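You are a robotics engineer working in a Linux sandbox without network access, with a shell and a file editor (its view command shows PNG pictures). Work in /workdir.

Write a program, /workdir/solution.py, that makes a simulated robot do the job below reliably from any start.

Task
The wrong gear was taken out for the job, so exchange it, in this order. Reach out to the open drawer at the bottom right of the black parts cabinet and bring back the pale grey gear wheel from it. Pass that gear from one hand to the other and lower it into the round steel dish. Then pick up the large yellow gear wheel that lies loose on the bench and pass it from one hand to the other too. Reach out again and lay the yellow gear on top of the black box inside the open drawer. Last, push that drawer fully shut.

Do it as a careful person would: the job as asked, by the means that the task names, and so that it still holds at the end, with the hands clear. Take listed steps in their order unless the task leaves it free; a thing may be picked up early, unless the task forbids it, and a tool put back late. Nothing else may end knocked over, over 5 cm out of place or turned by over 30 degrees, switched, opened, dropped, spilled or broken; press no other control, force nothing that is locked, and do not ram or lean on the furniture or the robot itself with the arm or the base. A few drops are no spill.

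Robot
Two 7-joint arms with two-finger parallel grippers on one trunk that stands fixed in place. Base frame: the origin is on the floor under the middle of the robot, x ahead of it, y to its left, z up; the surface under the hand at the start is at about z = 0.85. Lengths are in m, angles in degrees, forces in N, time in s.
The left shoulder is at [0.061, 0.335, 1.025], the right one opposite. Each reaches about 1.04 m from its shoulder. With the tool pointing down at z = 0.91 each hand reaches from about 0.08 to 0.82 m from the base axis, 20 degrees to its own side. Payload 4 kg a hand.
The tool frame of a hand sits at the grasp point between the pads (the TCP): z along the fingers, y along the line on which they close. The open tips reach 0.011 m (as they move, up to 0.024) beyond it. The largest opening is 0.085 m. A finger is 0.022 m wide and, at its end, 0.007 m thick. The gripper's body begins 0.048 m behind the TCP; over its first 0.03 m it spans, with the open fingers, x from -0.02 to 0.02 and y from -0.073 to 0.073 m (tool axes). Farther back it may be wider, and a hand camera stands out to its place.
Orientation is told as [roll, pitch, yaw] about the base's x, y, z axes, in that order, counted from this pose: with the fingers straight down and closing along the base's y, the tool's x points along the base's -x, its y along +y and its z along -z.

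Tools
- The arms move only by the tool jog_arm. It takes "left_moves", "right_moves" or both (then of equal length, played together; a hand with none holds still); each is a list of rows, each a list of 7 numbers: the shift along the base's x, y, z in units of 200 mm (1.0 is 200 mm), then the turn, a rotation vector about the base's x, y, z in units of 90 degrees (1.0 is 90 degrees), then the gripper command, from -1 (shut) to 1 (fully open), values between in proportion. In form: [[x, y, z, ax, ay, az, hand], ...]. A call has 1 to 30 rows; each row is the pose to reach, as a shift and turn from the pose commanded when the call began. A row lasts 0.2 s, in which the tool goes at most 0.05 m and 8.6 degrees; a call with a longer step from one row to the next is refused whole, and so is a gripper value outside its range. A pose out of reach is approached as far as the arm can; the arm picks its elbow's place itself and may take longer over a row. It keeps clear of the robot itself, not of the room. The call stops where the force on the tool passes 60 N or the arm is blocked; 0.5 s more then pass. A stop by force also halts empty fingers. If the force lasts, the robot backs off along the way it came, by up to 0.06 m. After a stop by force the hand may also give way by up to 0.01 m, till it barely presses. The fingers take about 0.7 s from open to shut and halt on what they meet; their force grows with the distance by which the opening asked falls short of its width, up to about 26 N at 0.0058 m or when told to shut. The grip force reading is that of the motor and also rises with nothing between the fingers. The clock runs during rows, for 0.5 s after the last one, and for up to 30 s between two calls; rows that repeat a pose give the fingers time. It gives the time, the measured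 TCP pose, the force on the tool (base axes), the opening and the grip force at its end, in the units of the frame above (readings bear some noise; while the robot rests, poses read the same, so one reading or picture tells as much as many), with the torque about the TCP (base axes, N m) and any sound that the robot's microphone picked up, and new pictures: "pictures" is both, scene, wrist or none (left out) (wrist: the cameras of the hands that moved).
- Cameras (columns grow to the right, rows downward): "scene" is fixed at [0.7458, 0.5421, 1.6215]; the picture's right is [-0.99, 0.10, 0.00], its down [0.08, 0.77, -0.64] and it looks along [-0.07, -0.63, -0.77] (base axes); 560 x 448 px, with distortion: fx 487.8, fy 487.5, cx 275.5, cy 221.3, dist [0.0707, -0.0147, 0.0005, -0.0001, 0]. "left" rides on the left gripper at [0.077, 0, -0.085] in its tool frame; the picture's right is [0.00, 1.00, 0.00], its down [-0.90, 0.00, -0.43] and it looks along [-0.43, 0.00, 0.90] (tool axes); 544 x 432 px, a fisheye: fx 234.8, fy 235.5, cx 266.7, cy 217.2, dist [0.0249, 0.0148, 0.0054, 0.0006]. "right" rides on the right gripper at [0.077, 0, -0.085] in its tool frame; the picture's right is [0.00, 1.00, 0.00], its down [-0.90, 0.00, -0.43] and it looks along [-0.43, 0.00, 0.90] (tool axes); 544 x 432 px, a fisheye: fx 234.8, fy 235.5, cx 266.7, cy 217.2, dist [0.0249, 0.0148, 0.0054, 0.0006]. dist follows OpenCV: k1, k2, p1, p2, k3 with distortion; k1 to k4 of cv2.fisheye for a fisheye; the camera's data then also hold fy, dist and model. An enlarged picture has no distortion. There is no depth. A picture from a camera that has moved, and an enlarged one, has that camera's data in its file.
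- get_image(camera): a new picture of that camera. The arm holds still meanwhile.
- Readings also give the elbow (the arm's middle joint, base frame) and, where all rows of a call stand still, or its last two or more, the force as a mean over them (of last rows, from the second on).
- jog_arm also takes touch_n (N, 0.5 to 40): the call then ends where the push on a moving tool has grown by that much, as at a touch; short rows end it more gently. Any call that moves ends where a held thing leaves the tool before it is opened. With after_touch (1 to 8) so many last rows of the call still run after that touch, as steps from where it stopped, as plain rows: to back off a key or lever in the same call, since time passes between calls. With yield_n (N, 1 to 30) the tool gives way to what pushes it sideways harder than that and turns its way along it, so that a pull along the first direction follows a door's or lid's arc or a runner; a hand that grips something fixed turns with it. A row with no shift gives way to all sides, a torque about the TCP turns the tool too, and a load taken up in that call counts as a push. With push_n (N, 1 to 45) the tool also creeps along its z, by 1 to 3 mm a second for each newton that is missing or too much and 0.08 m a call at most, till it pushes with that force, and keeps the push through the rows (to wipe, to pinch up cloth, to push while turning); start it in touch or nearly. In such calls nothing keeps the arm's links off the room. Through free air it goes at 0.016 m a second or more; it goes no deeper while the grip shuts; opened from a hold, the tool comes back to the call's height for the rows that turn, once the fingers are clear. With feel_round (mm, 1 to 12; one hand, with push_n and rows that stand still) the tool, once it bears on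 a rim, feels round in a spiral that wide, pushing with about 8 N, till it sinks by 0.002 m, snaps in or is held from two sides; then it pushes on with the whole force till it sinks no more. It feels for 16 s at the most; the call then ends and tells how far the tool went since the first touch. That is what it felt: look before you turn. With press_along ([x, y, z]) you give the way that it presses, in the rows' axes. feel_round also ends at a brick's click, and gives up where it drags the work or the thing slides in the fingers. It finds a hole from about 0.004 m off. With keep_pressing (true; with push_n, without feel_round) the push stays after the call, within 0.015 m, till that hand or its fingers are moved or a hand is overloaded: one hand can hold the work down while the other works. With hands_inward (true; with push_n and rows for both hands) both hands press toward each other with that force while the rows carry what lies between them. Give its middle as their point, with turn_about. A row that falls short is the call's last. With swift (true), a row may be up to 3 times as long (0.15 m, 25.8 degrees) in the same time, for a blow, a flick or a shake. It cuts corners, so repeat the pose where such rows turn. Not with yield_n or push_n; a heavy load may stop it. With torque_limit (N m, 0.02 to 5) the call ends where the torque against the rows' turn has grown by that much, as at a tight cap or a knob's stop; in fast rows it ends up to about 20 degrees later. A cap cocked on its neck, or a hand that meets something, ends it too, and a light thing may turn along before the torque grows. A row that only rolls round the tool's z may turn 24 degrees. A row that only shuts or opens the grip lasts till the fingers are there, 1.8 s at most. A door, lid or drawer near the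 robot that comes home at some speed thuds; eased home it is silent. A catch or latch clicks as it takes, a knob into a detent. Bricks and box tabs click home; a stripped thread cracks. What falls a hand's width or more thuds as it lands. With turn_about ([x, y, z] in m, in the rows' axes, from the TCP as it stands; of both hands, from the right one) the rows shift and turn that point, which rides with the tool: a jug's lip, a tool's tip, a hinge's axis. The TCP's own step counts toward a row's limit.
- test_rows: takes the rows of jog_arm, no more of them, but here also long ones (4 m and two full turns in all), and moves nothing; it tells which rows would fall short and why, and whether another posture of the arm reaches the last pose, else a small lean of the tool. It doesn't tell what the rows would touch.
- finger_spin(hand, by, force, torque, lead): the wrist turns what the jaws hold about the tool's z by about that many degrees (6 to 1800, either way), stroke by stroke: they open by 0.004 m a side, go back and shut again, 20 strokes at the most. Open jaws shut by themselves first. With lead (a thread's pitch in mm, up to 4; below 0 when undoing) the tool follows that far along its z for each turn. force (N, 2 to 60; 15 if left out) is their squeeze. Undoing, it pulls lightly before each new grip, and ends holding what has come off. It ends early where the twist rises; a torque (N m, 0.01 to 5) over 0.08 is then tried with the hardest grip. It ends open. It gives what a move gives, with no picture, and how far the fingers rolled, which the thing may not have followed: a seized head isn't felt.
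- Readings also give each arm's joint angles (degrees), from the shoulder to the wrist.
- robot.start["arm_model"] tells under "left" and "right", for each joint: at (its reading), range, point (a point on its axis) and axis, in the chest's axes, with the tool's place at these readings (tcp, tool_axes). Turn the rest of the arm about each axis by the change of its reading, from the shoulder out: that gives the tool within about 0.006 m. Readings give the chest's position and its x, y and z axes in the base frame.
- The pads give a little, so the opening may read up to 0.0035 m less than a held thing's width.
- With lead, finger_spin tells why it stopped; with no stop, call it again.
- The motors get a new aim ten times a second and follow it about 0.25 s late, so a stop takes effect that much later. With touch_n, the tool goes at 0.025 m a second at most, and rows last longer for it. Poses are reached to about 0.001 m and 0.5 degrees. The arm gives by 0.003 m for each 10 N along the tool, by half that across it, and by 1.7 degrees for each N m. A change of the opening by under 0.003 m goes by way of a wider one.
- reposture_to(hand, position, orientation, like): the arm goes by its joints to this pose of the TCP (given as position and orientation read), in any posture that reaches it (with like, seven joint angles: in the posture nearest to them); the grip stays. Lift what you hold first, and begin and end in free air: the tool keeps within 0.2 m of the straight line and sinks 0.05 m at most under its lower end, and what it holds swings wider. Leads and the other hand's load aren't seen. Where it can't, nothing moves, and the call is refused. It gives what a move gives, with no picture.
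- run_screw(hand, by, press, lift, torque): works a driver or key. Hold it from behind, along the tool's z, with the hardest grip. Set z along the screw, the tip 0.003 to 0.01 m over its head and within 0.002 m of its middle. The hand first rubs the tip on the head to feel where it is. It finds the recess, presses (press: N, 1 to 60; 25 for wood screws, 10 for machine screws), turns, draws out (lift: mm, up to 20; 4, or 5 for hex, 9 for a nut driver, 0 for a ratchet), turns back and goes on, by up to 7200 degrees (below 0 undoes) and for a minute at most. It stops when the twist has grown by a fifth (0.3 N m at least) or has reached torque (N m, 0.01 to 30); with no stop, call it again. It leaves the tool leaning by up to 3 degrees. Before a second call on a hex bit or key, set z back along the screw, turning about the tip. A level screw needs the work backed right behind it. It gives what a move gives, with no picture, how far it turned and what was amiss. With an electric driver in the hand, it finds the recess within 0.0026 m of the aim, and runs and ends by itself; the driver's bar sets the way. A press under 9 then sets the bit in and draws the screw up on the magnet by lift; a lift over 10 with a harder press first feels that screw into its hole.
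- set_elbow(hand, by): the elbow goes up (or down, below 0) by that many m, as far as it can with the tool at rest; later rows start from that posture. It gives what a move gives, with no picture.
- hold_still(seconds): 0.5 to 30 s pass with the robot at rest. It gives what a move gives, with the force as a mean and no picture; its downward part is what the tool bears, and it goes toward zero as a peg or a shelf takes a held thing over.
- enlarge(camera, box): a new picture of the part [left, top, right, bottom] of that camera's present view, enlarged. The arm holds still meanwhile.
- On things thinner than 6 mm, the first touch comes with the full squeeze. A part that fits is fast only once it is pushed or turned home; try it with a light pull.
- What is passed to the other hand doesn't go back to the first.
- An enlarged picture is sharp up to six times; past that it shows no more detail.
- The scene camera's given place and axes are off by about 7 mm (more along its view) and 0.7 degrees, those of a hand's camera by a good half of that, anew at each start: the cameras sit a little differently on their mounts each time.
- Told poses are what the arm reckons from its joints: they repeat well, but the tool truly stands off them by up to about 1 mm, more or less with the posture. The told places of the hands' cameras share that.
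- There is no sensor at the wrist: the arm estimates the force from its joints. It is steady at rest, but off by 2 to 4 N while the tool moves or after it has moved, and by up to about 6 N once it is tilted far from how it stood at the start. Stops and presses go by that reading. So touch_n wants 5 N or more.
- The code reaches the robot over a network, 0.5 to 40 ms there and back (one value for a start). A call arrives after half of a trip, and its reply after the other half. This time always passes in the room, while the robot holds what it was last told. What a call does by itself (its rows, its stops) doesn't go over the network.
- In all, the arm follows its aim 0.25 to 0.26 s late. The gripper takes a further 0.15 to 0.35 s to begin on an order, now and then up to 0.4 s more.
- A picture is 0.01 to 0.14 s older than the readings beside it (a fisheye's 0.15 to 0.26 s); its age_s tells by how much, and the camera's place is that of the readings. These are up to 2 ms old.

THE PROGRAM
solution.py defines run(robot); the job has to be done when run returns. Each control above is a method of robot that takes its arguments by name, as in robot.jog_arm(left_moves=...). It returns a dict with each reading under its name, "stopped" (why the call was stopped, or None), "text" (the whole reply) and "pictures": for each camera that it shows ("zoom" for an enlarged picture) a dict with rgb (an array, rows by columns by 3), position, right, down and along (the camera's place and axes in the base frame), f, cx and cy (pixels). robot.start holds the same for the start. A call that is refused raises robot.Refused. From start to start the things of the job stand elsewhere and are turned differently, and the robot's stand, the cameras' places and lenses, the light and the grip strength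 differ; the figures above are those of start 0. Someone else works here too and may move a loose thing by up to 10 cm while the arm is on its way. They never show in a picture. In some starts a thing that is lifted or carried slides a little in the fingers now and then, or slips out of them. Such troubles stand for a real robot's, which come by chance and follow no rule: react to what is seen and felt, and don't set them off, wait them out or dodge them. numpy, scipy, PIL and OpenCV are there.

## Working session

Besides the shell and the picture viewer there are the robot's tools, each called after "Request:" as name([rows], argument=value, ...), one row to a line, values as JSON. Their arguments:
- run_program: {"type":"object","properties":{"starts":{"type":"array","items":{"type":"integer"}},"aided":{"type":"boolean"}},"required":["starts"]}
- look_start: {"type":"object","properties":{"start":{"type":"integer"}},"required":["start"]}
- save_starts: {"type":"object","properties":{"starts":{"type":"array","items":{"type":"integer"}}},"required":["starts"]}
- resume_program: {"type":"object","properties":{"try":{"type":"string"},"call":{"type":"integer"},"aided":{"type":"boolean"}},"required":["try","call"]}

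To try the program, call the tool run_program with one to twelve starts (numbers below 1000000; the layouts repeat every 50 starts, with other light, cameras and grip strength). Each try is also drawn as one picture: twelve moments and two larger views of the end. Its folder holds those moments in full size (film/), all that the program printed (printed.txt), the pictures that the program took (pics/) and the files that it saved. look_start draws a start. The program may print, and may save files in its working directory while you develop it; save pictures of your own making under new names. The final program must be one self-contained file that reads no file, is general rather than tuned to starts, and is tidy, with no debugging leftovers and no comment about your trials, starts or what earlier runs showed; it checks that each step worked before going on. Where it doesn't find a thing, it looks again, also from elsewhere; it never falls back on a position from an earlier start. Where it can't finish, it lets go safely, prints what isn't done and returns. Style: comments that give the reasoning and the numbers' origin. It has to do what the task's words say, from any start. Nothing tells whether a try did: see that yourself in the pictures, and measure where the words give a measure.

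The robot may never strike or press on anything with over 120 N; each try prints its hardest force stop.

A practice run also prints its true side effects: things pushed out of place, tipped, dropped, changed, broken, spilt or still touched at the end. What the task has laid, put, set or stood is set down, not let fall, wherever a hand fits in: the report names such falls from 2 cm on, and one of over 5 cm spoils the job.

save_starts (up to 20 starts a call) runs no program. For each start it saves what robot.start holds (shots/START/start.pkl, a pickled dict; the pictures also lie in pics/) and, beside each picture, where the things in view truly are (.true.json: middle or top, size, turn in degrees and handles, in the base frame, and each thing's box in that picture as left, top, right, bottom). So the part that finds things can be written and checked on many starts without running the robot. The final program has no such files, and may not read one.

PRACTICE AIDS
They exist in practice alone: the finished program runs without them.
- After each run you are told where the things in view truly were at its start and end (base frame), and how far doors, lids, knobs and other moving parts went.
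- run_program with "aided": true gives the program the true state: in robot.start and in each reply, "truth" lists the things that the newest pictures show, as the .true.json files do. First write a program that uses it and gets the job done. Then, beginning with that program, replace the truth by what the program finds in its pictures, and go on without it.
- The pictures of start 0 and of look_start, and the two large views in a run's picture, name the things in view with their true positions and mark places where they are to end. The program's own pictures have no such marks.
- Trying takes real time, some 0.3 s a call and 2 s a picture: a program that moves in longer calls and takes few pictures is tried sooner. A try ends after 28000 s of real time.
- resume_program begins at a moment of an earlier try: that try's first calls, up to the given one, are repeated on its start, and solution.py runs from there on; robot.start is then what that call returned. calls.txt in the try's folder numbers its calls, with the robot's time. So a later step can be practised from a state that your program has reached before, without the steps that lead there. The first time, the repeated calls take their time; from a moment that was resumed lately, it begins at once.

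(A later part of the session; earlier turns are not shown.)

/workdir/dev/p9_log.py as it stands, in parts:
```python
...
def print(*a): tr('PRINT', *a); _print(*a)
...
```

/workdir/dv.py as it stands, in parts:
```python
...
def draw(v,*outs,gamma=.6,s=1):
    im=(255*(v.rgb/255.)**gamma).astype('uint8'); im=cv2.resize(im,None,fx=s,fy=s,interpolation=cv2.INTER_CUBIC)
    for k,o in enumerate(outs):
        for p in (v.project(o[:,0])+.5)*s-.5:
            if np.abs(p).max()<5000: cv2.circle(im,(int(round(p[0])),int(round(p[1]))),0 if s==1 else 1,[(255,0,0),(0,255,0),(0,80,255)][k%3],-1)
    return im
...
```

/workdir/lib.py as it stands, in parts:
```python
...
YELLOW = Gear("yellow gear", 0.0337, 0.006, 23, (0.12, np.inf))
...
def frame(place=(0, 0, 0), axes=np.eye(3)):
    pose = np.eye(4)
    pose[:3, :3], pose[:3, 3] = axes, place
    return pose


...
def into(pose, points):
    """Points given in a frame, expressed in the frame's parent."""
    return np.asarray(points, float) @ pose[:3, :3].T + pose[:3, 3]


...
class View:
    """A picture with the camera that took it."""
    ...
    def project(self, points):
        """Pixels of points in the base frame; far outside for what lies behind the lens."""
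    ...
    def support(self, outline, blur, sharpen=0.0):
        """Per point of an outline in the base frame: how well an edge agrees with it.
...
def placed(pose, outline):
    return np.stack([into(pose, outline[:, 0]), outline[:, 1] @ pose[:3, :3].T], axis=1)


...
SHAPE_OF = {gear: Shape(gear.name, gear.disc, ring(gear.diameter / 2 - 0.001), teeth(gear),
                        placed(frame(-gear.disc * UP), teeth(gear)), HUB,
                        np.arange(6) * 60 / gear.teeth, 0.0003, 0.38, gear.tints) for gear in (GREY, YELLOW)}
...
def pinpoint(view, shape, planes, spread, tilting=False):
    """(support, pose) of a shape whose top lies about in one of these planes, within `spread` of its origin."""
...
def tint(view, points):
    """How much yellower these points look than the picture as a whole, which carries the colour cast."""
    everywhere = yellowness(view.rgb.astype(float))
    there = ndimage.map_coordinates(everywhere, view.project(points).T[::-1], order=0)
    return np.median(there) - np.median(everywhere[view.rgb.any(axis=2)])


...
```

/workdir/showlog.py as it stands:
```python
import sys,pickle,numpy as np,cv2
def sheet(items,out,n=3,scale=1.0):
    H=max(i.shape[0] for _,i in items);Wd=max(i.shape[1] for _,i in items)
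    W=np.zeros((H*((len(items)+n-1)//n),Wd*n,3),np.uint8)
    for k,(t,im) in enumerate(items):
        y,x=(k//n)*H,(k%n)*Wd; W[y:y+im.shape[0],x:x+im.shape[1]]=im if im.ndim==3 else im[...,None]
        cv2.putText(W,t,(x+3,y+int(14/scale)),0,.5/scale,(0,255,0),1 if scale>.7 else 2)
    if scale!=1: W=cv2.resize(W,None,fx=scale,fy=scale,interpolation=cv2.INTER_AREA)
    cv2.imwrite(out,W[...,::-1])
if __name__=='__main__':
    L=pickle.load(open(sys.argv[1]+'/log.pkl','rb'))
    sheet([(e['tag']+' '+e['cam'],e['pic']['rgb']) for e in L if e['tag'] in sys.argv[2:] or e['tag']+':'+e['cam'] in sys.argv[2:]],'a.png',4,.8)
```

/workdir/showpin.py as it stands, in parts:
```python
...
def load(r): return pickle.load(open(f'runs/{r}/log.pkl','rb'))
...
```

View /workdir/a.png

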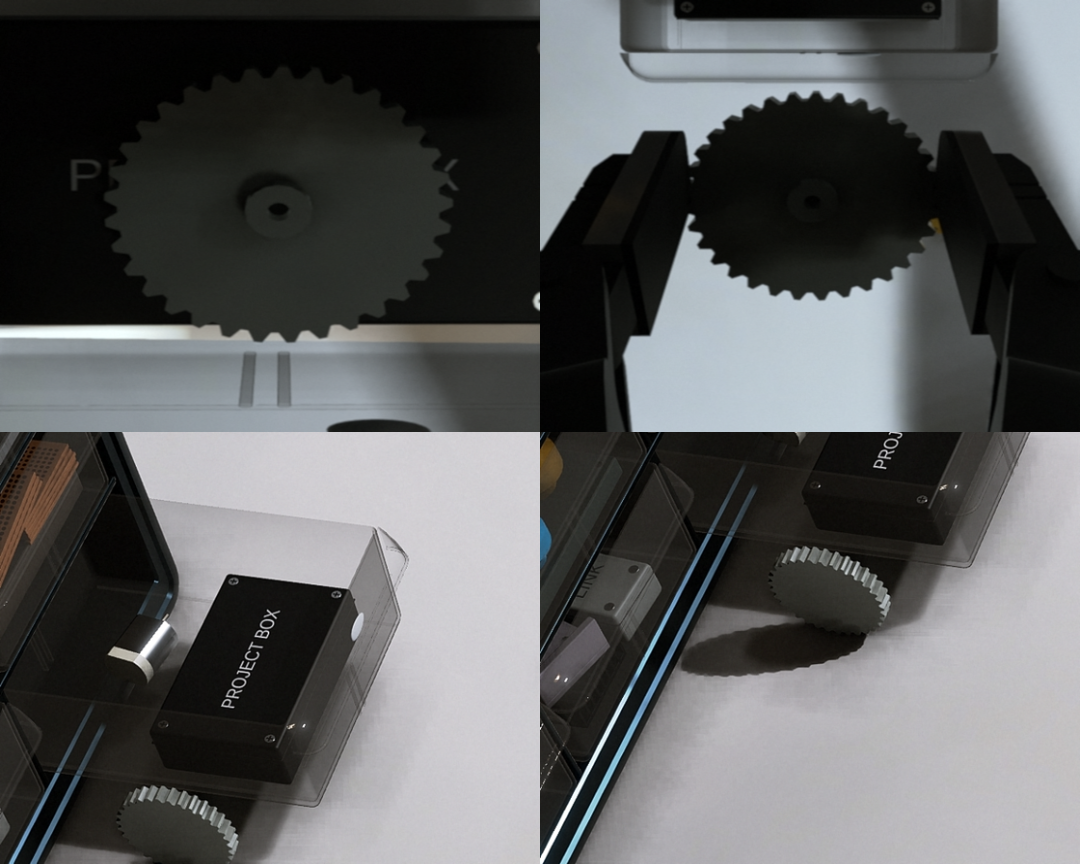

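View /workdir/runs/025_start35/film.png

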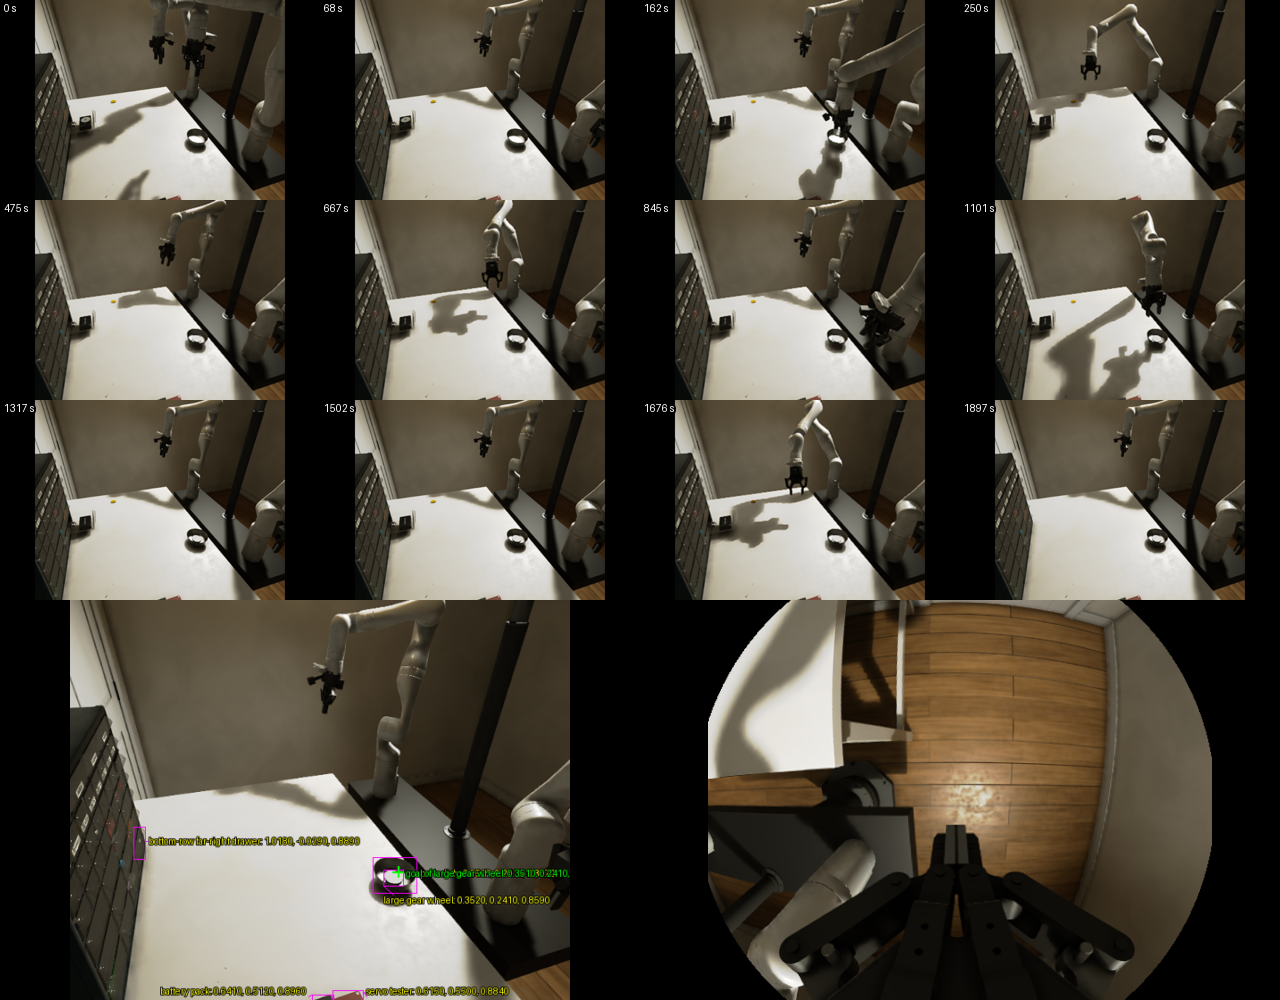

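```bash
cd /workdir && cat dev/p2_vision.py dev/p2b_shapes.py
```

```text
# ------------------------------------------------------------------ pictures
# Things are found by their outlines alone, whichever side of an edge is the
# brighter, since the light, the shadows and the steel's reflections all vary.
# An outline is an array of (point, direction along the edge) pairs.

def edge_field(image, blur):
    """Per pixel: the edge's direction as a complex number of doubled angle, and its strength.

    Doubling the angle makes dark-to-bright and bright-to-dark alike. The number
    nears size 1 on a clear edge and fades where the slope is mere grain.
    """
    smooth = cv2.GaussianBlur(image.astype(np.float32), (0, 0), blur)
    slope = (cv2.Sobel(smooth, cv2.CV_32F, 1, 0) + 1j * cv2.Sobel(smooth, cv2.CV_32F, 0, 1)) / 8
    energy = (np.abs(slope) ** 2).sum(axis=2)
    grain = 4 * np.median(energy[image.any(axis=2)]) + 0.1 if image.any() else 1.0
    return -(slope ** 2).sum(axis=2) / (energy + grain), np.sqrt(energy)


class View:
    """A picture with the camera that took it."""

    def __init__(self, picture, pose=None):
        self.rgb = picture["rgb"]
        self.focal = np.array([picture["f"], picture.get("fy", picture["f"])])
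        self.centre = np.array([picture["cx"], picture["cy"]])
        self.model, self.dist = picture.get("model"), picture.get("dist")
        axes = np.column_stack([picture["right"], picture["down"], picture["along"]])
        self.pose = frame(picture["position"], axes) if pose is None else pose
        self.size = np.array(self.rgb.shape[1::-1])
        self.free = np.ones(self.rgb.shape[:2], np.uint8)     # 0 where the camera's own hand is in the way
        self.fields = {}

    def project(self, points):
        """Pixels of points in the base frame; far outside for what lies behind the lens."""
        local = (np.asarray(points) - self.pose[:3, 3]) @ self.pose[:3, :3]
        flat = local[..., :2] / np.maximum(local[..., 2:], 1e-4)
        radius = np.linalg.norm(flat, axis=-1, keepdims=True) + 1e-9
        if self.model == "fisheye":
            angle = np.arctan(radius)
            flat = flat / radius * angle * np.polyval([*self.dist[::-1], 1], angle ** 2)
        elif self.model:                # the tangential terms come to under half a pixel
            flat = flat * np.polyval([self.dist[1], self.dist[0], 1], np.minimum(radius, 1) ** 2)
        return flat * self.focal + self.centre

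    def hide(self, points):
        """Leave out the part of the picture that a solid with these corners covers."""
        cv2.fillConvexPoly(self.free, cv2.convexHull(self.project(points).astype(np.int32)), 0)

    def sees(self, points):
        return ndimage.map_coordinates(self.free, self.project(points).T[::-1], order=0).T > 0

    def rectified(self, plane, half, pixel):
        """The picture as it falls on a plane, `half` (x, y) each way from its origin.

        Also gives the base-frame point of each new pixel.
        """
        x, y = (np.arange(-int(h / pixel), int(h / pixel) + 1) * pixel for h in np.broadcast_to(half, 2))
        points = into(plane, np.stack([*np.meshgrid(x, y), np.zeros((len(y), len(x)))], axis=-1))
        pixels = np.clip(self.project(points), -9, 9999).astype(np.float32)
        coarser = pixel * self.focal[0] / np.linalg.norm(plane[:3, 3] - self.pose[:3, 3])
        source = cv2.GaussianBlur(self.rgb.astype(np.float32), (0, 0), 0.1 + 0.4 * coarser)
        return cv2.remap(source, pixels, None, cv2.INTER_LINEAR), points

    def matches(self, plane, half, pixel, outlines):
        """How well each flat outline fits (0 to 1) at each place of a plane, and those places."""
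        margin = max(np.abs(outline[:, 0]).max() for outline in outlines) + 2 * pixel
        image, points = self.rectified(plane, np.add(half, margin), pixel)
        field = edge_field(image, 1.0)[0] * ndimage.minimum_filter(self.sees(points), 7)
        reach, scores = int(margin / pixel), []
        for outline in outlines:
            kernel = np.zeros((2 * reach + 1,) * 2, np.complex64)
            column, row = np.round(outline[:, 0, :2].T / pixel).astype(int) + reach
            np.add.at(kernel, (row, column), (outline[:, 1, 0] + 1j * outline[:, 1, 1]) ** 2 / len(outline))
            scores.append(signal.correlate(field, kernel, "valid", "fft").real)
        return np.array(scores), points[reach:-reach, reach:-reach]

    def support(self, outline, blur, sharpen=0.0):
        """Per point of an outline in the base frame: how well an edge agrees with it.

        With `sharpen` the edge's strength counts too, which gives the sum a
        narrow peak.
        """
        if (blur, sharpen) not in self.fields:
            field, strength = edge_field(self.rgb, blur)
            self.fields[blur, sharpen] = field * strength ** sharpen * self.free
        pixels = self.project(outline[:, 0])
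        along = self.project(outline[:, 0] + 1e-4 * outline[:, 1]) - pixels
        seen = ndimage.map_coordinates(self.fields[blur, sharpen], pixels.T[::-1], order=1)
        return (seen * np.exp(-2j * np.arctan2(along[:, 1], along[:, 0]))).real

    def fit(self, outline_at, steps, blurs=(2.0, 1.0)):
        """The parameters, from zero on, at which an outline lies best on the picture's edges."""
        best = np.zeros(len(steps))
        for blur in blurs:
            best = optimize.minimize(
                lambda trial: -self.support(outline_at(trial * steps), blur, 0.5).mean(), best,
                method="Nelder-Mead", options={"xatol": 0.03, "fatol": 1, "maxfev": 500,
                                               "initial_simplex": best + np.eye(len(steps) + 1, len(steps), -1)}).x
        return best * steps


def peaks(score, points, spacing, count):
    """The best `count` local maxima of a score map, as (score, place)."""
    rows, columns = np.nonzero((score == ndimage.maximum_filter(score, spacing)) & (score > 0.05))
    order = np.argsort(-score[rows, columns])[:count]
    return [(score[rows[k], columns[k]], points[rows[k], columns[k]]) for k in order]


def placed(pose, outline):
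    return np.stack([into(pose, outline[:, 0]), outline[:, 1] @ pose[:3, :3].T], axis=1)


def line(start, end, count):
    points = np.linspace(start, end, count)
    return np.stack([points, np.tile(unit(points[-1] - points[0]), (count, 1))], axis=1)


def ring(radius, height=0.0, count=120):
    angles = np.arange(count) * 2 * np.pi / count
    cos, sin, zero = np.cos(angles), np.sin(angles), np.zeros(count)
    return np.stack([np.c_[radius * cos, radius * sin, zero + height], np.c_[-sin, cos, zero]], axis=1)


def finger_outline(opening):
    """The edges of both fingertips that a hand's camera sees against the background (tool frame)."""
    tip, inner = tip_reach(opening), opening / 2
    # The corners are rounded, so the top edge stands 0.8 mm short both ways.
    one = np.vstack([line((0.0102, inner + 0.0015, tip - 0.0008), (0.0102, inner + 0.0065, tip - 0.0008), 16),
                     line((0.007, inner, tip), (-0.006, inner, tip), 12),
                     line((-PAD_HALF, inner, tip - 0.006), (-PAD_HALF, inner, tip - 0.022), 12)])
    return np.vstack([one, one * (1, -1, 1)])


def teeth(gear):
    """The toothed edge of one face. A tooth is 2 mm high; its tip is a third of the pitch wide."""
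    outer, pitch = gear.diameter / 2, 2 * np.pi / gear.teeth
    root, tip = (radius * np.array([np.cos(share * pitch), np.sin(share * pitch), 0])
                 for radius, share in ((outer - 0.002, 0.43), (outer, 0.16)))
    flank = line(root, tip, 5)[1:-1]
    tooth = np.vstack([flank, flank * (1, -1, 1), line(tip, tip * (1, -1, 1), 3)[1:2]])
    return np.vstack([placed(frame(axes=turn(UP, 360 * k / gear.teeth)), tooth) for k in range(gear.teeth)])


def box_outline():
    x, y = BOX_DEPTH / 2, BOX_WIDTH / 2
    half = np.vstack([line((x, -y, 0), (x, y, 0), 60), line((-x, y, 0), (x, y, 0), 40)])
    return np.vstack([half, half * (-1, -1, 1)])


# A thing's looks, with the origin in the middle of its top, `height` over its foot. rough: the
# outline for a whole picture. top, foot, marks: those for an enlarged one, tried at the angles
# in `turns` on a grid of `pixel`. sure: the least support that counts as a find; it lies midway
# between what the thing itself gets and what shadows and other round things get.
Shape = namedtuple("Shape", "name height rough top foot marks turns pixel sure tints", defaults=[(-np.inf, np.inf)])
EDGE_ON = 0.35                  # sine of 20 degrees: seen flatter than that, any two lines pass for a gear
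NOTHING = np.zeros((0, 2, 3))
HUB = np.vstack([ring(HUB_RADIUS, HUB_HEIGHT, 30), ring(BORE_RADIUS, HUB_HEIGHT, 30)])
DISH = Shape("steel dish", DISH_RIM - DISH_FLOOR, ring(DISH_RIM_RADIUS), ring(DISH_RIM_RADIUS, count=240),
             ring(DISH_FLOOR_RADIUS, DISH_FLOOR - DISH_RIM), NOTHING, [0], 0.0006, 0.62)
BOX = Shape("black box", 0.0, box_outline(), box_outline(), NOTHING, NOTHING, range(-12, 13, 2), 0.0008, 0.5)
SHAPE_OF = {gear: Shape(gear.name, gear.disc, ring(gear.diameter / 2 - 0.001), teeth(gear),
                        placed(frame(-gear.disc * UP), teeth(gear)), HUB,
                        np.arange(6) * 60 / gear.teeth, 0.0003, 0.38, gear.tints) for gear in (GREY, YELLOW)}


def showing(shape, eye):
    """The edges of a shape that show from a point in its own frame."""
    near = unit(shape.foot[:, 0, :2]) @ unit(eye[:2]) > 0.4
    return np.vstack([shape.top, shape.foot[near], shape.marks])


def pinpoint(view, shape, planes, spread, tilting=False):
    """(support, pose) of a shape whose top lies about in one of these planes, within `spread` of its origin."""
    tried = []
    for plane in planes:
        eye = into(np.linalg.inv(plane), view.pose[:3, 3])
        if unit(eye)[2] < EDGE_ON:
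            continue
        outlines = [placed(frame(axes=turn(UP, angle)), showing(shape, eye @ turn(UP, angle)))
                    for angle in shape.turns]
        for outline in outlines:        # cast along the line of sight on to the plane
            outline[:, 0] = eye + (outline[:, 0] - eye) * eye[2] / (eye[2] - outline[:, :1, 2])
        scores, points = view.matches(plane, spread, shape.pixel, outlines)
        best, row, column = np.unravel_index(scores.argmax(), scores.shape)
        tried.append((scores.max(), frame(points[row, column], plane[:3, :3] @ turn(UP, shape.turns[best]))))
    if not tried:
        return 0.0, None
    rough = max(tried, key=lambda entry: entry[0])[1]
    eye = into(np.linalg.inv(rough), view.pose[:3, 3])
    outline = showing(shape, eye)

    def pose(change):       # sideways, along the line of sight, about its own axis, and two tilts
        tilt = Rotation.from_rotvec(np.radians([*change[4:], 0])).as_matrix() if tilting else np.eye(3)
        return rough @ frame(change[2] * eye + (*change[:2], 0), tilt @ turn(UP, change[3]))

    steps = (0.0004, 0.0004, 0.006, 0.7) + (3, 3) * tilting
    change = view.fit(lambda trial: placed(pose(trial), outline), steps)
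    found = pose(change)
    if abs(change[2]) > 0.12 or unit(view.pose[:3, 3] - found[:3, 3]) @ found[:3, 2] < EDGE_ON:
        return 0.0, None                # the outline has shrunk or flattened on to some other edge
    top = placed(found, shape.top)      # what is hidden doesn't count against it, up to a half
    return view.support(top, 1.0).sum() / max(view.sees(top[:, 0]).sum(), len(top) / 2), found
```

```bash
cd /workdir && cat dev/p2c_camera.py; cat dev/p9_log.py; cat dev/f_rim.py; cat tr.sh showpin.py
```

```text
def face_height(shape, axes):
    """How high the middle of a thing's top is over the surface on which its lowest edge rests."""
    return np.abs(shape.top[:, 0]).max() * np.linalg.norm(axes[:2, 2]) + shape.height * axes[2, 2]


def pinpoint_tilted(view, shape, spot, spread):
    """(support, pose) of a gear that stands on its rim or leans on something, within `spread` of a spot.

    A plain disc of all tilts gives three separate places, since the gear's
    shadow is an oval too. The teeth decide among them. Upright comes first: on
    bare bench no other tilt lasts, and an oval alone leaves two tilts open.
    """
    eye = view.pose[:3, 3]
    middle = spot + 0.015 * UP
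    facing = frame(middle, Rotation.align_vectors([eye - middle], [UP])[0].as_matrix())
    tilts = [turn(UP, heading) @ turn([0, 1, 0], tilt) for tilt in range(5, 91, 5)
             for heading in np.arange(0, 360, 5 / np.sin(np.radians(tilt)))]
    tilts = [axes for axes in tilts if axes[:, 2] @ facing[:3, 2] > EDGE_ON]
    nearness = [(eye[2] - middle[2]) / (eye[2] - spot[2] - face_height(shape, axes)) for axes in tilts]
    disc = shape._replace(top=shape.rough, foot=placed(frame(-shape.height * UP), shape.rough), marks=NOTHING)
    ovals = [placed(frame(axes=facing[:3, :3].T @ axes), showing(disc, facing[:3, 2] @ axes)) * (1, 1, 0)
             for axes in tilts]
    scores, points = view.matches(facing, spread, 0.0008, [
        np.stack([oval[:, 0] * scale, unit(oval[:, 1])], axis=1) for oval, scale in zip(ovals, nearness)])
    fits = []
    for _, centre in peaks(scores.max(axis=0), points, 25, 3):
        close = np.linalg.norm(points - centre, axis=-1) < 0.008
        upright = [k for k, axes in enumerate(tilts) if axes[2, 2] < 0.01]
        for group, bonus in ((upright, 0.1), (np.argsort(-scores[:, close].max(axis=1))[:35], 0.0)):
            planes = [frame(eye + (points[close][scores[k, close].argmax()] - eye) / nearness[k], tilts[k])
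                      for k in group]
            fits.append((bonus, *pinpoint(view, shape, planes, 0.006, tilting=True)))
    return max(fits, key=lambda fit: fit[0] + fit[1], default=(0.0, 0.0, None))[1:]


def yellowness(image):
    return (image[..., :2].min(axis=-1) - image[..., 2]) / (image.max(axis=-1) + 10)


def tint(view, points):
    """How much yellower these points look than the picture as a whole, which carries the colour cast."""
    everywhere = yellowness(view.rgb.astype(float))
    there = ndimage.map_coordinates(everywhere, view.project(points).T[::-1], order=0)
    return np.median(there) - np.median(everywhere[view.rgb.any(axis=2)])


# ------------------------------------------------------------------- cameras

# place: the spot on the surface under the thing; top: the pose of its top face.
# For a gear also: which side is up, the gap under its disc, and whether it lies other than flat.
Sighting = namedtuple("Sighting", "place top hub_up gap tilted", defaults=(None, True, 0.0, False))


class Camera:
    """The scene camera, or the one on an arm's hand."""

    def __init__(self, robot, layout, arm=None):
        self.robot, self.layout, self.arm = robot, layout, arm
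        self.name = arm.name if arm else "scene"
        self.optics = robot.start["pictures"][self.name]
        self.lens = np.linalg.inv(self.carrier()) @ View(self.optics).pose

    def carrier(self):
        return self.arm.pose if self.arm else np.eye(4)

    def whole(self):
        if self.arm:
            self.arm.wait()             # a picture may be a quarter of a second older than the readings
        return View(self.robot.get_image(camera=self.name)["pictures"][self.name], self.carrier() @ self.lens)

    def enlarged(self, place, radius):
        """An enlarged view of what lies within `radius` of a place; None if that is out of sight."""
        if self.arm:
            self.arm.wait()
        whole = View(self.optics, self.carrier() @ self.lens)
        if not whole.sees([place])[0]:
            return None
        pixels = whole.project(place + ring(radius)[:, 0] @ whole.pose[:3, :3].T)
        half = np.clip(np.ptp(pixels, axis=0).max() / 2, 36, 130)   # under 36 it gains no detail
        corner = np.clip(whole.project(place) - half, 0, whole.size - 2 * half)
        reply = self.robot.enlarge(camera=self.name, box=[int(edge) for edge in (*corner, *(corner + 2 * half))])
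        return View(reply["pictures"]["zoom"], whole.pose)

    def past_the_hand(self, view):
        """Hide the fingers, and the gear between them, in a view."""
        if self.arm:
            tool, tip = self.arm.pose, tip_reach(self.arm.width)
            points = hand_points(self.arm.width)
            for side, (near, far) in itertools.product((1, -1), ((0.0, 0.039), (0.03, 0.085))):
                part = (points[:, 1] * side > 0) & (near <= tip - points[:, 2]) & (tip - points[:, 2] <= far)
                view.hide(into(tool, points[part]))
            if self.arm.holding:
                disc = ring(self.arm.holding.diameter / 2 + 0.002)[:, 0] @ view.pose[:3, :3].T
                view.hide(into(tool, (0, 0, tip - 0.008)) + disc)
        return view

    def calibrate(self):
        """Correct the lens's told place by where the open fingertips appear; says whether that worked."""
        view = self.enlarged(self.arm.pose[:3, 3], 0.062)
        fingers = placed(self.arm.pose, finger_outline(self.arm.width))

        def outline(shift):
            return fingers - [view.pose[:3, :3] @ shift, np.zeros(3)]

        grid = np.arange(-0.012, 0.0121, 0.001)         # three times the stated error
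        rough = np.array(max(itertools.product(grid, grid, grid[::3]),
                             key=lambda shift: view.support(outline(shift), 2.0, 0.5).mean()))
        shift = rough + view.fit(lambda more: outline(rough + more), (0.0005, 0.0005, 0.001))
        if view.support(outline(shift), 1.0).mean() < 0.85:
            return False
        self.lens = self.lens @ frame(shift)
        return True

    def align(self, seen, true):
        """Turn the record of a fixed camera so that what it saw at one place comes to lie at another."""
        rays = unit(np.array([seen, true]) - self.lens[:3, 3])
        self.lens[:3, :3] = Rotation.from_rotvec(np.cross(*rays)).as_matrix() @ self.lens[:3, :3]

    def inspect(self, shape, near, spread, any_tilt=False):
        """A Sighting of the shape if it stands within `spread` of a place, or None."""
        top, spread = near + shape.height * UP, spread + 0.015 * any_tilt     # a tilted gear stands higher
        view = self.enlarged(top, np.abs(shape.top[:, 0]).max() + spread)
        if view is None:
            return None
        self.past_the_hand(view)
        if any_tilt:
            support, pose = pinpoint_tilted(view, shape, near, spread)
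        else:
            support, pose = pinpoint(view, shape, [frame(top)], spread)
        if support < shape.sure - 0.08 * (any_tilt or not self.arm):    # aslant or from afar, teeth show less well
            return None
        if not shape.tints[0] < tint(view, into(pose, 0.65 * shape.rough[:, 0])) < shape.tints[1]:
            return None                 # both gears have the same teeth
        hub_up = len(shape.marks) == 0 or view.support(placed(pose, shape.marks), 1.0).mean() > 0.18
        tilted, height = slant(pose[:3, 2]) > 11, face_height(shape, pose[:3, :3])
        # A size tells the distance to a few percent, the level on which a thing stands does better.
        ray = pose[:3, 3] - view.pose[:3, 3]
        _, miss, gap = min((abs(miss), miss, gap) for level in self.layout.levels(shape, pose[:3, 3])
                           for gap in ([0.0] if hub_up or tilted else [0.0, HUB_HEIGHT])
                           for miss in [level + gap + height - pose[2, 3]])
        if abs(miss) < 0.003 + 0.03 * np.linalg.norm(ray):
            pose = shifted(pose, ray * miss / ray[2])
        elif shape is DISH or shape is BOX or pose[2, 3] - height < BENCH:
            return None                 # a shadow or a likeness; only a gear may lie higher, on something else
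        return Sighting(pose[:3, 3] - (gap + height) * UP, pose, hub_up, gap, tilted)

    def first_of(self, shape, places, any_tilt=False):
        """The first Sighting at any of these rough places, or None."""
        return next(filter(None, (self.inspect(shape, place, 0.04, any_tilt) for place in places)), None)

    def search(self, shape):
        """A Sighting of the shape anywhere in reach, or None."""
        if shape is BOX:                # other dark oblongs would pass for it, but it can't leave its drawer
            return self.inspect(BOX, self.layout.drawer[:3, 3], 0.06)
        view, guesses = self.past_the_hand(self.whole()), []
        for level in self.layout.levels(shape):
            area = frame([0.6, 0, level + shape.height]), (0.45, 0.7), 0.002
            scores, points = view.matches(*area, [shape.rough])
            score = scores[0]
            if shape is SHAPE_OF[YELLOW]:       # yellower than its surroundings, whatever the colour cast
                tint = cv2.resize(yellowness(view.rectified(*area)[0]), score.shape[::-1])
                score = score + 3 * (cv2.GaussianBlur(tint, (0, 0), 3) - cv2.GaussianBlur(tint, (0, 0), 15))
            guesses += peaks(score, points, 15, 6)
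        guesses.sort(key=lambda entry: -entry[0])
        return self.first_of(shape, [top - shape.height * UP for _, top in guesses])

    def changes(self, before):
        """The places on the bench that differ most from an earlier view."""
        area = frame([0.6, 0, BENCH + 0.015]), (0.45, 0.7), 0.002
        (old, points), (new, _) = before.rectified(*area), self.whole().rectified(*area)
        change = np.log((new + 20) / (old + 20))
        change -= cv2.GaussianBlur(change, (0, 0), 20)      # takes out the light and broad shadows
        score = cv2.GaussianBlur(np.abs(change).max(axis=2), (0, 0), 6)
        return [place - 0.015 * UP for _, place in peaks(score / score.max(), points, 21, 8)]

    def measure_hold(self):
        """Bring the arm's record of its grip up to date: a gear can slide and turn between the pads."""
        gear, hold = self.arm.holding, self.arm.hold
        shape, face = SHAPE_OF[gear], frame(gear.disc / 2 * UP)
        view = self.enlarged(into(self.arm.pose, hold[:3, 3]), gear.diameter / 2 + 0.022)
        tool = self.arm.pose
        for skews in ((0,), (-7, 7)):   # the pads mostly set it square, so askew comes second
            moves = [frame(lift * UP, turn([0, 1, 0], tilt) @ turn([1, 0, 0], skew)) for skew in skews
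                     for lift in np.arange(-0.008, 0.009, 0.004) for tilt in range(-36, 37, 6)]
            support, pose = pinpoint(view, shape, [tool @ hold @ move @ face for move in moves], 0.016, tilting=True)
            if support > shape.sure:
                seen = np.linalg.inv(tool) @ pose @ np.linalg.inv(face)
                ahead = unit(np.cross(hold[:3, 1], seen[:3, 2]))
                self.arm.hold = frame(seen[:3, 3], np.column_stack([ahead, np.cross(seen[:3, 2], ahead), seen[:3, 2]]))
                return


# ---- development logging only
import pickle, traceback, os
LOG, TRACE = [], []
class Spy:
    def __init__(self, robot): self._r = robot; self.truth = robot.start.get('truth'); self.clock=0; self.n=0
    def __getattr__(self, k):
        v = getattr(self._r, k)
        if k in ('start', 'Refused'): return v
        def call(**kw):
            try: r = v(**kw)
            except self._r.Refused as e: tr('REFUSED', k, str(e)[:300]); raise
            self.n+=1; self.clock=r.get('clock',self.clock)
            if r.get('truth'): self.truth = r['truth']
            if r.get('stopped'): tr('stopped', k, str(r['stopped'])[:90])
            if r.get('sound'): tr('sound', r['sound'])
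            return r
        return call
def tr(*a):
    TRACE.append(f"{SPY.clock:6.1f} #{SPY.n} " + ' '.join(str(x) for x in a))
def true_of(shape):
    key = {'steel dish': ('dish', .104), 'black box': ('project', .092), 'grey gear': ('gear wheel', .048), 'yellow gear': ('gear wheel', .034)}[shape.name]
    c = [t for t in SPY.truth or [] if key[0] in t['name'] and 'size' in t and abs(max(t['size']) - key[1]) < .005]
    return c[0] if c else None
def mm(x): return np.round(np.array(x) * 1000, 1).tolist()
_pin = pinpoint
def pinpoint(view, shape, planes, spread, tilting=False):
    s, p = _pin(view, shape, planes, spread, tilting)
    if p is None: tr('  pin- rejected', shape.name); return s, p
    hub = view.support(placed(p, shape.marks), 1.).mean() if len(shape.marks) else 0
    LOG.append(dict(free=np.packbits(view.free), rgb=view.rgb, focal=view.focal, centre=view.centre, pose=view.pose, shape=shape.name, planes=planes, spread=spread, tilting=tilting, support=s, found=p, truth=true_of(shape), clock=SPY.clock))
    t = true_of(shape)
    tr(f'  pin{len(LOG)-1}', shape.name, f'{s:.2f} hub {hub:.2f} z {p[2,3]:.4f}', t and (t['centre'], t['tilt']))
    return s, p
def wrap(cls, name, after=None):
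    f = getattr(cls, name)
    def g(self, *a, **k):
        if after is None: tr(name, *[getattr(x, 'name', '') for x in a])
        r = f(self, *a, **k)
        if after: after(self, a, r)
        return r
    setattr(cls, name, g)
def a_ins(c, a, r):
    t = true_of(a[0])
    tr(' inspect', c.name, r and (r.place.round(4).tolist(), round(np.degrees(np.arctan2(r.top[1,0], r.top[0,0])), 1) if a[0] is BOX else r.hub_up, round(slant(r.top[:3,2]))), 'err', r and t and mm(r.place[:2] - t['centre'][:2]))
_mh = Camera.measure_hold
def measure_hold(c):
    h = c.arm.hold; _mh(c); r = c.arm.hold; d = np.linalg.inv(h) @ r; t = true_of(SHAPE_OF[c.arm.holding])
    tr(' grip', c.name, 'UNSEEN' if h is r else 'moved', mm(d[:3, 3]), np.degrees(np.arcsin(d[:2, 2])).round(1).tolist(), 'w', c.arm.width, 'err', t and mm((c.arm.pose @ r)[:3, 3] - t['centre']))
Camera.measure_hold = measure_hold
def a_home(j, a, r):
    r = r[0]
    if r: tr(' stance', a[0].name, f'cost {r.cost:.0f} lean {r.lean} head {np.degrees(np.arctan2(r.pose[0,1], -r.pose[1,1])):.0f} stretch {a[0].stretch(r.pose):.3f}')
wrap(Camera, 'inspect', a_ins); wrap(Camera, 'calibrate', lambda c, a, r: tr(' calibrate', r, mm(c.lens[:3, 3])))
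wrap(Job, 'home_in', a_home)
_print = print
def print(*a): tr('PRINT', *a); _print(*a)
wrap(Arm, 'grip', lambda s, a, r: tr(' fingers', s.name, a, s.width, 'lag', mm(s.pose[:3, 3] - s.aim[:3, 3]), s.pose[:3, 3].round(4).tolist()))
for n in ('find', 'pick', 'hand_over', 'lay_down', 'free_hands', 'put_aside', 'shut_drawer'): wrap(Job, n)
wrap(Camera, 'search')
_jog = Arm.jog
def jog(self, goal, step=.035, **k):
    r = _jog(self, goal, step, **k)
    if k or self.opening == 0 and not self.holding and self.width < .003: tr('  jog', self.name, k, r, 'miss', mm(self.pose[:3, 3] - goal[:3, 3]), self.readings[self.name + '_contact_force'])
    return r
Arm.jog = jog
_run = run
def run(robot):
    global SPY
    SPY = Spy(robot)
    try: _run(SPY)
    except Exception: tr(traceback.format_exc()); raise
    finally:
        pickle.dump(LOG, open('log.pkl', 'wb')); open('trace.txt', 'w').write('\n'.join(TRACE) + '\n')

# dev: each gear is first stood on its rim
_fp = Job.fetch_and_pass; DONE = set()
def fetch_and_pass(self, gear, sighting):
    if gear.name in DONE: return _fp(self, gear, sighting)
    arm = min(self.arms, key=lambda arm: self.picking(arm, gear, sighting, leans=[48]).cost)
    self.pick(arm, gear, sighting, leans=[48]); DONE.add(gear.name)
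    lean = -round(90 - np.degrees(np.arcsin(arm.hold[0, 2])))
    self.put_aside(arm, leans=[lean], headings=[180 - 40 * arm.side] if gear is GREY else [180 - 70 * arm.side])
Job.fetch_and_pass = fetch_and_pass
#!/bin/bash
# compact trace
grep -v "search\|  jog.*touch_n.: 12} True\|fingers.*(0\.0[4-9]" runs/$1/trace.txt | sed 's/np\.//g; s/float64//; s/ gear//' | cut -c1-${2:-130}
from dv import *
import sys
def load(r): return pickle.load(open(f'runs/{r}/log.pkl','rb'))
def view_of(e):
    v=View(dict(rgb=e['rgb'],f=e['focal'][0],fy=e['focal'][1],cx=e['centre'][0],cy=e['centre'][1],right=[1,0,0],down=[0,1,0],along=[0,0,1],position=[0,0,0]),e['pose'])
    if 'free' in e: v.free=np.unpackbits(e['free'])[:v.free.size].reshape(v.free.shape)
    return v
SH={s.name:s for s in (DISH,BOX,*SHAPE_OF.values())}
if __name__=='__main__':
    it=[]
    for a in sys.argv[1:]:
        r,ks=a.split(':'); L=load(r)
        for k in (range(len(L)) if ks=='all' else map(int,ks.split(','))):
            e=L[k]; v=view_of(e); im=draw(v,placed(e['found'],SH[e['shape']].top),gamma=.7)
            im[v.free==0,2]=120
            it.append((f"{k} {e['shape'][:6]} {e['support']:.2f}",im))
    sheet(it,'a.png',min(len(it),6 if len(it)>8 else 4),.55 if len(it)>8 else .75)
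```

```bash
cd /workdir && awk '{print}' runs/025_start35/calls.txt | sed -n 112,160p | tr '\n' ';' ; echo; ls runs/025_start35/pics | grep png | sed -n 18,50p | tr '\n' ' '; cat dv.py
```

```text
112 186.4 s enlarge;113 186.6 s enlarge;114 186.8 s enlarge;115 187.1 s enlarge;116 187.3 s enlarge;117 187.6 s get_image;118 187.7 s enlarge;119 194.1 s enlarge;120 199.6 s enlarge;121 204.6 s enlarge;122 209.9 s enlarge;123 216.0 s enlarge;124 221.3 s enlarge;125 227.2 s enlarge;126 236.9 s reposture_to;127 239.1 s reposture_to;128 241.6 s reposture_to;129 242.6 s hold_still;130 242.6 s enlarge;131 250.1 s reposture_to;132 252.4 s reposture_to;133 255.9 s reposture_to;134 257.7 s reposture_to;135 260.5 s reposture_to;136 263.1 s reposture_to;137 266.0 s reposture_to;138 267.1 s hold_still;139 267.1 s enlarge;140 275.8 s reposture_to;141 278.5 s reposture_to;142 281.3 s reposture_to;143 283.0 s reposture_to;144 284.7 s reposture_to;145 287.0 s reposture_to;146 290.1 s reposture_to;147 293.1 s reposture_to;148 294.1 s hold_still;149 294.1 s enlarge;150 302.4 s reposture_to;151 303.4 s hold_still;152 303.5 s enlarge;153 311.4 s reposture_to;154 314.7 s reposture_to;155 317.8 s reposture_to;156 319.4 s reposture_to;157 324.4 s reposture_to;158 325.4 s hold_still;159 325.5 s enlarge;160 335.8 s reposture_to;
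054_zoom.png 056_zoom.png 060_zoom.png 072_zoom.png 086_zoom.png 098_zoom.png 104_zoom.png 106_zoom.png 110_zoom.png 112_zoom.png 123_zoom.png 127_scene.png 128_zoom.png 129_zoom.png 130_zoom.png 131_zoom.png 132_zoom.png 133_zoom.png 134_zoom.png 135_zoom.png 136_zoom.png 137_zoom.png 138_zoom.png 139_zoom.png 140_scene.png 141_zoom.png 142_zoom.png 143_zoom.png 145_zoom.png 146_zoom.png 147_zoom.png 149_zoom.png 150_zoom.png import pickle,numpy as np,cv2,glob,json,time
from lib import *
from showlog import sheet
np.set_printoptions(suppress=True,linewidth=200,precision=3)
def logs(r): return pickle.load(open(f'runs/{r}/log.pkl','rb'))
def truth(e,n,D=None):
    c=[t for t in e['truth'] if n in t['name'] and 'size' in t and (D is None or abs(max(t['size'])-D)<.004)]
    return c[0] if c else None
def draw(v,*outs,gamma=.6,s=1):
    im=(255*(v.rgb/255.)**gamma).astype('uint8'); im=cv2.resize(im,None,fx=s,fy=s,interpolation=cv2.INTER_CUBIC)
    for k,o in enumerate(outs):
        for p in (v.project(o[:,0])+.5)*s-.5:
            if np.abs(p).max()<5000: cv2.circle(im,(int(round(p[0])),int(round(p[1]))),0 if s==1 else 1,[(255,0,0),(0,255,0),(0,80,255)][k%3],-1)
    return im
def calib(e):
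    v=View(e['pic']); T=e['poses'][e['cam']]; o=placed(T,finger_outline(e['w'][e['cam']]))
    at=lambda s: o-np.array([v.pose[:3,:3]@s,[0,0,0]])
    g=np.arange(-.010,.0101,.001)
    s0=max((np.array(s) for s in itertools.product(g,g,g[::3])),key=lambda s:v.support(at(s),2.0,.5).mean())
    s=s0+v.fit(lambda d:at(s0+d),[.0005,.0005,.001])
    return np.linalg.inv(T)@v.pose@frame(s),s,v.support(at(s),1.0).mean(),draw(v,at(s),s=2)[150:520]
```

```bash
cd /workdir && python3 - <<'E'
import cv2,numpy as np,glob,json
from showlog import sheet
fs=sorted(glob.glob('runs/025_start35/pics/*.png'))
fs=[f for f in fs if 127<=int(f.split('/')[-1][:3])<=160]
it=[(f.split('/')[-1],cv2.resize(cv2.imread(f)[...,::-1],(544,544))) for f in fs[:24]]
sheet(it,'a.png',6,.42)
E
```

```text
(no output)
```

View /workdir/a.png

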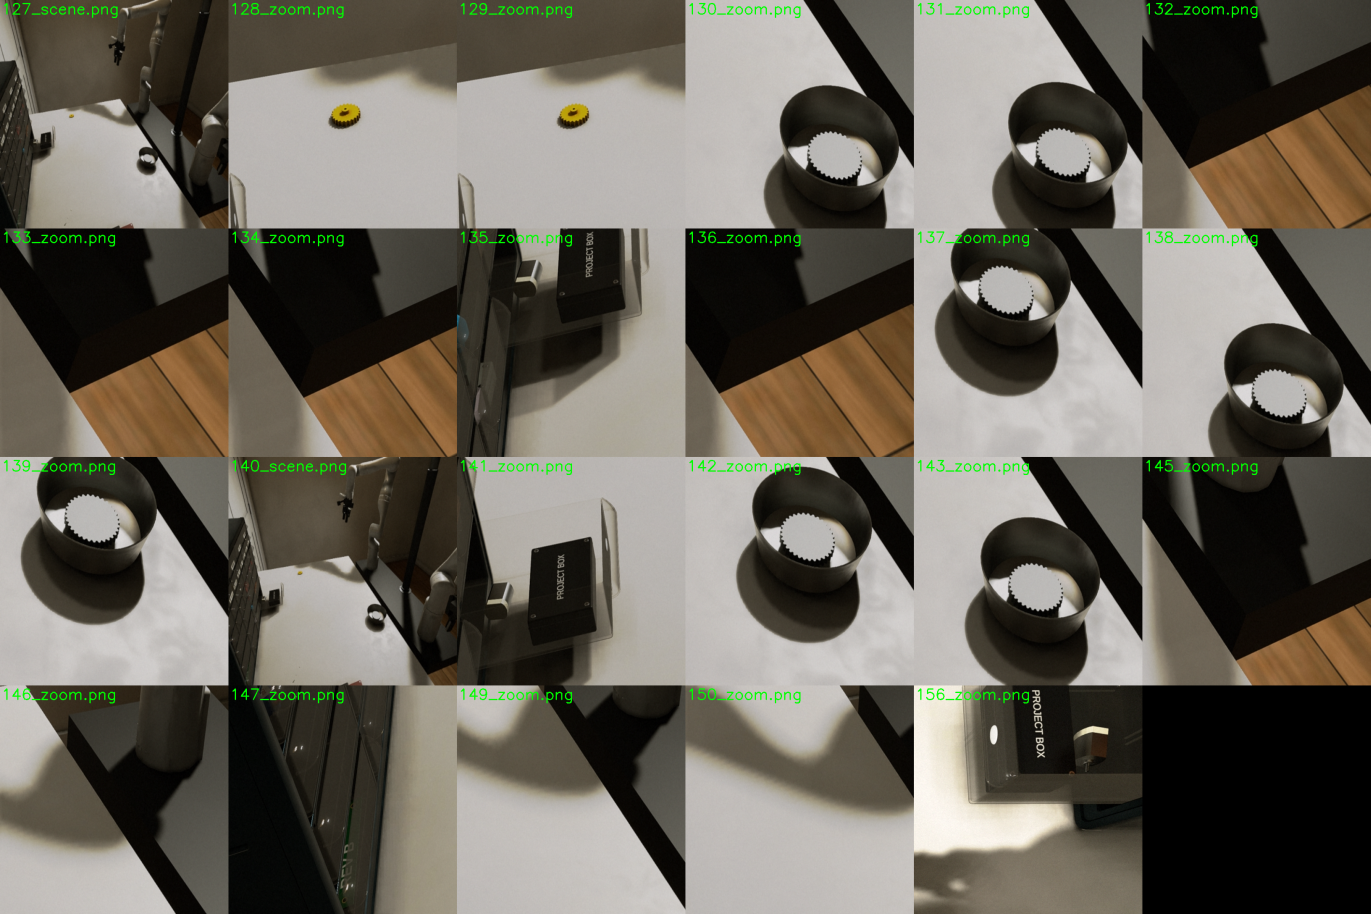

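```bash
cd /workdir && python3 - <<'E'
from dv import *
R='runs/025_start35/pics/'
fs=sorted(glob.glob(R+'*_zoom.png'))
print(open(R+'128_zoom.json').read()[:900])
it=[]
Y=SHAPE_OF[YELLOW]
g=np.array([.711,-.259,.856])
for f in fs:
    k=int(f.split('/')[-1][:3])
    if k<127: continue
    j=json.load(open(f[:-4]+'.json')); j['rgb']=cv2.imread(f)[...,::-1].copy()
    v=View(j); p=v.project(g)
    if not((p>60).all() and (p<v.size-60).all()): continue
    s,pose=pinpoint(v,Y,[frame(g)],.05)
    if pose is None: print(k,'none'); continue
    print(k,v.pose[:3,3].round(3),round(s,2),pose[:3,3].round(4),'tint',round(tint(v,into(pose,.65*Y.rough[:,0])),2),'hub',round(v.support(placed(pose,Y.marks),1.).mean(),2))
    it.append((f'{k} {s:.2f}',cv2.resize(draw(v,placed(pose,Y.top),gamma=1),(544,544))))
sheet(it[:12],'a.png',4,.6)
E
```

```text
{"position": [0.7592, 0.7992, 1.4856], "right": [-0.947, 0.3214, 0.0], "down": [0.1658, 0.4886, -0.8566], "along": [-0.2753, -0.8112, -0.516], "f": 2412.8, "cx": 904.9, "cy": 187.5, "age_s": 0.066}
128 [0.759 0.799 1.486] 0.28 [ 0.722 -0.272  0.849] tint 0.75 hub 0.52
129 [0.759 0.799 1.486] 0.28 [ 0.722 -0.273  0.849] tint 0.75 hub 0.49
208 [0.759 0.799 1.486] 0.28 [ 0.722 -0.271  0.85 ] tint 0.75 hub 0.5
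209 [0.759 0.799 1.486] 0.28 [ 0.722 -0.272  0.85 ] tint 0.75 hub 0.52
285 [0.759 0.799 1.486] 0.28 [ 0.722 -0.274  0.848] tint 0.75 hub 0.51
286 [0.759 0.799 1.486] 0.28 [ 0.722 -0.269  0.851] tint 0.75 hub 0.5
360 [0.759 0.799 1.486] 0.28 [ 0.722 -0.273  0.849] tint 0.75 hub 0.51
361 [0.759 0.799 1.486] 0.28 [ 0.722 -0.274  0.849] tint 0.75 hub 0.51
433 [0.759 0.799 1.486] 0.28 [ 0.722 -0.273  0.849] tint 0.75 hub 0.53
434 [0.759 0.799 1.486] 0.28 [ 0.722 -0.27   0.85 ] tint 0.75 hub 0.5
506 [0.759 0.799 1.486] 0.28 [ 0.722 -0.27   0.85 ] tint 0.75 hub 0.51
507 [0.759 0.799 1.486] 0.28 [ 0.722 -0.272  0.849] tint 0.75 hub 0.49
578 [0.759 0.799 1.486] 0.28 [ 0.722 -0.272  0.85 ] tint 0.75 hub 0.48
579 [0.759 0.799 1.486] 0.28 [ 0.722 -0.273  0.849] tint 0.75 hub 0.49
650 [0.759 0.799 1.486] 0.28 [ 0.722 -0.274  0.849] tint 0.75 hub 0.5
651 [0.759 0.799 1.486] 0.28 [ 0.722 -0.271  0.85 ] tint 0.75 hub 0.51
747 [ 0.535 -0.201  1.208] 0.82 [ 0.711 -0.258  0.854] tint 0.85 hub 0.9
756 [ 0.72  -0.259  1.058] 0.76 [ 0.711 -0.26   0.853] tint 0.5 hub 0.8
759 [ 0.789 -0.26   0.998] 0.89 [ 0.711 -0.26   0.852] tint 0.36 hub 0.86
```

View /workdir/a.png

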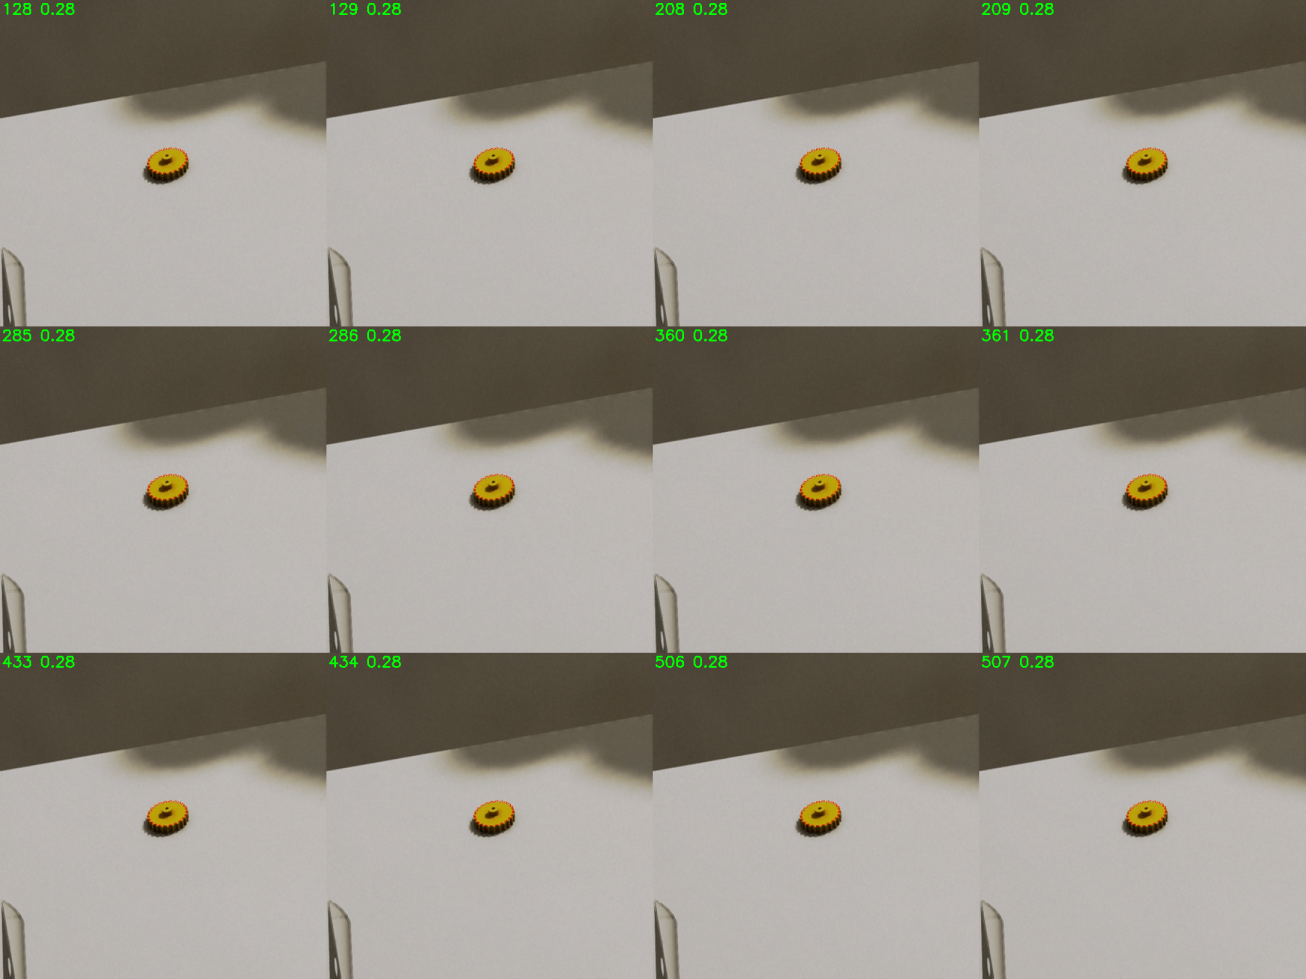

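```bash
cd /workdir && python3 - <<'E'
import cv2,numpy as np,glob,json
from showlog import sheet
fs=sorted(glob.glob('runs/025_start35/pics/*.png'))
fs=[f for f in fs if 150<int(f.split('/')[-1][:3])<=207]
it=[(f.split('/')[-1]+' '+str(np.round(json.load(open(f[:-4]+'.json'))['position'],2)),cv2.resize(cv2.imread(f)[...,::-1],(544,544))) for f in fs[:24]]
sheet(it,'a.png',4,.6)
E
```

```text
(no output)
```

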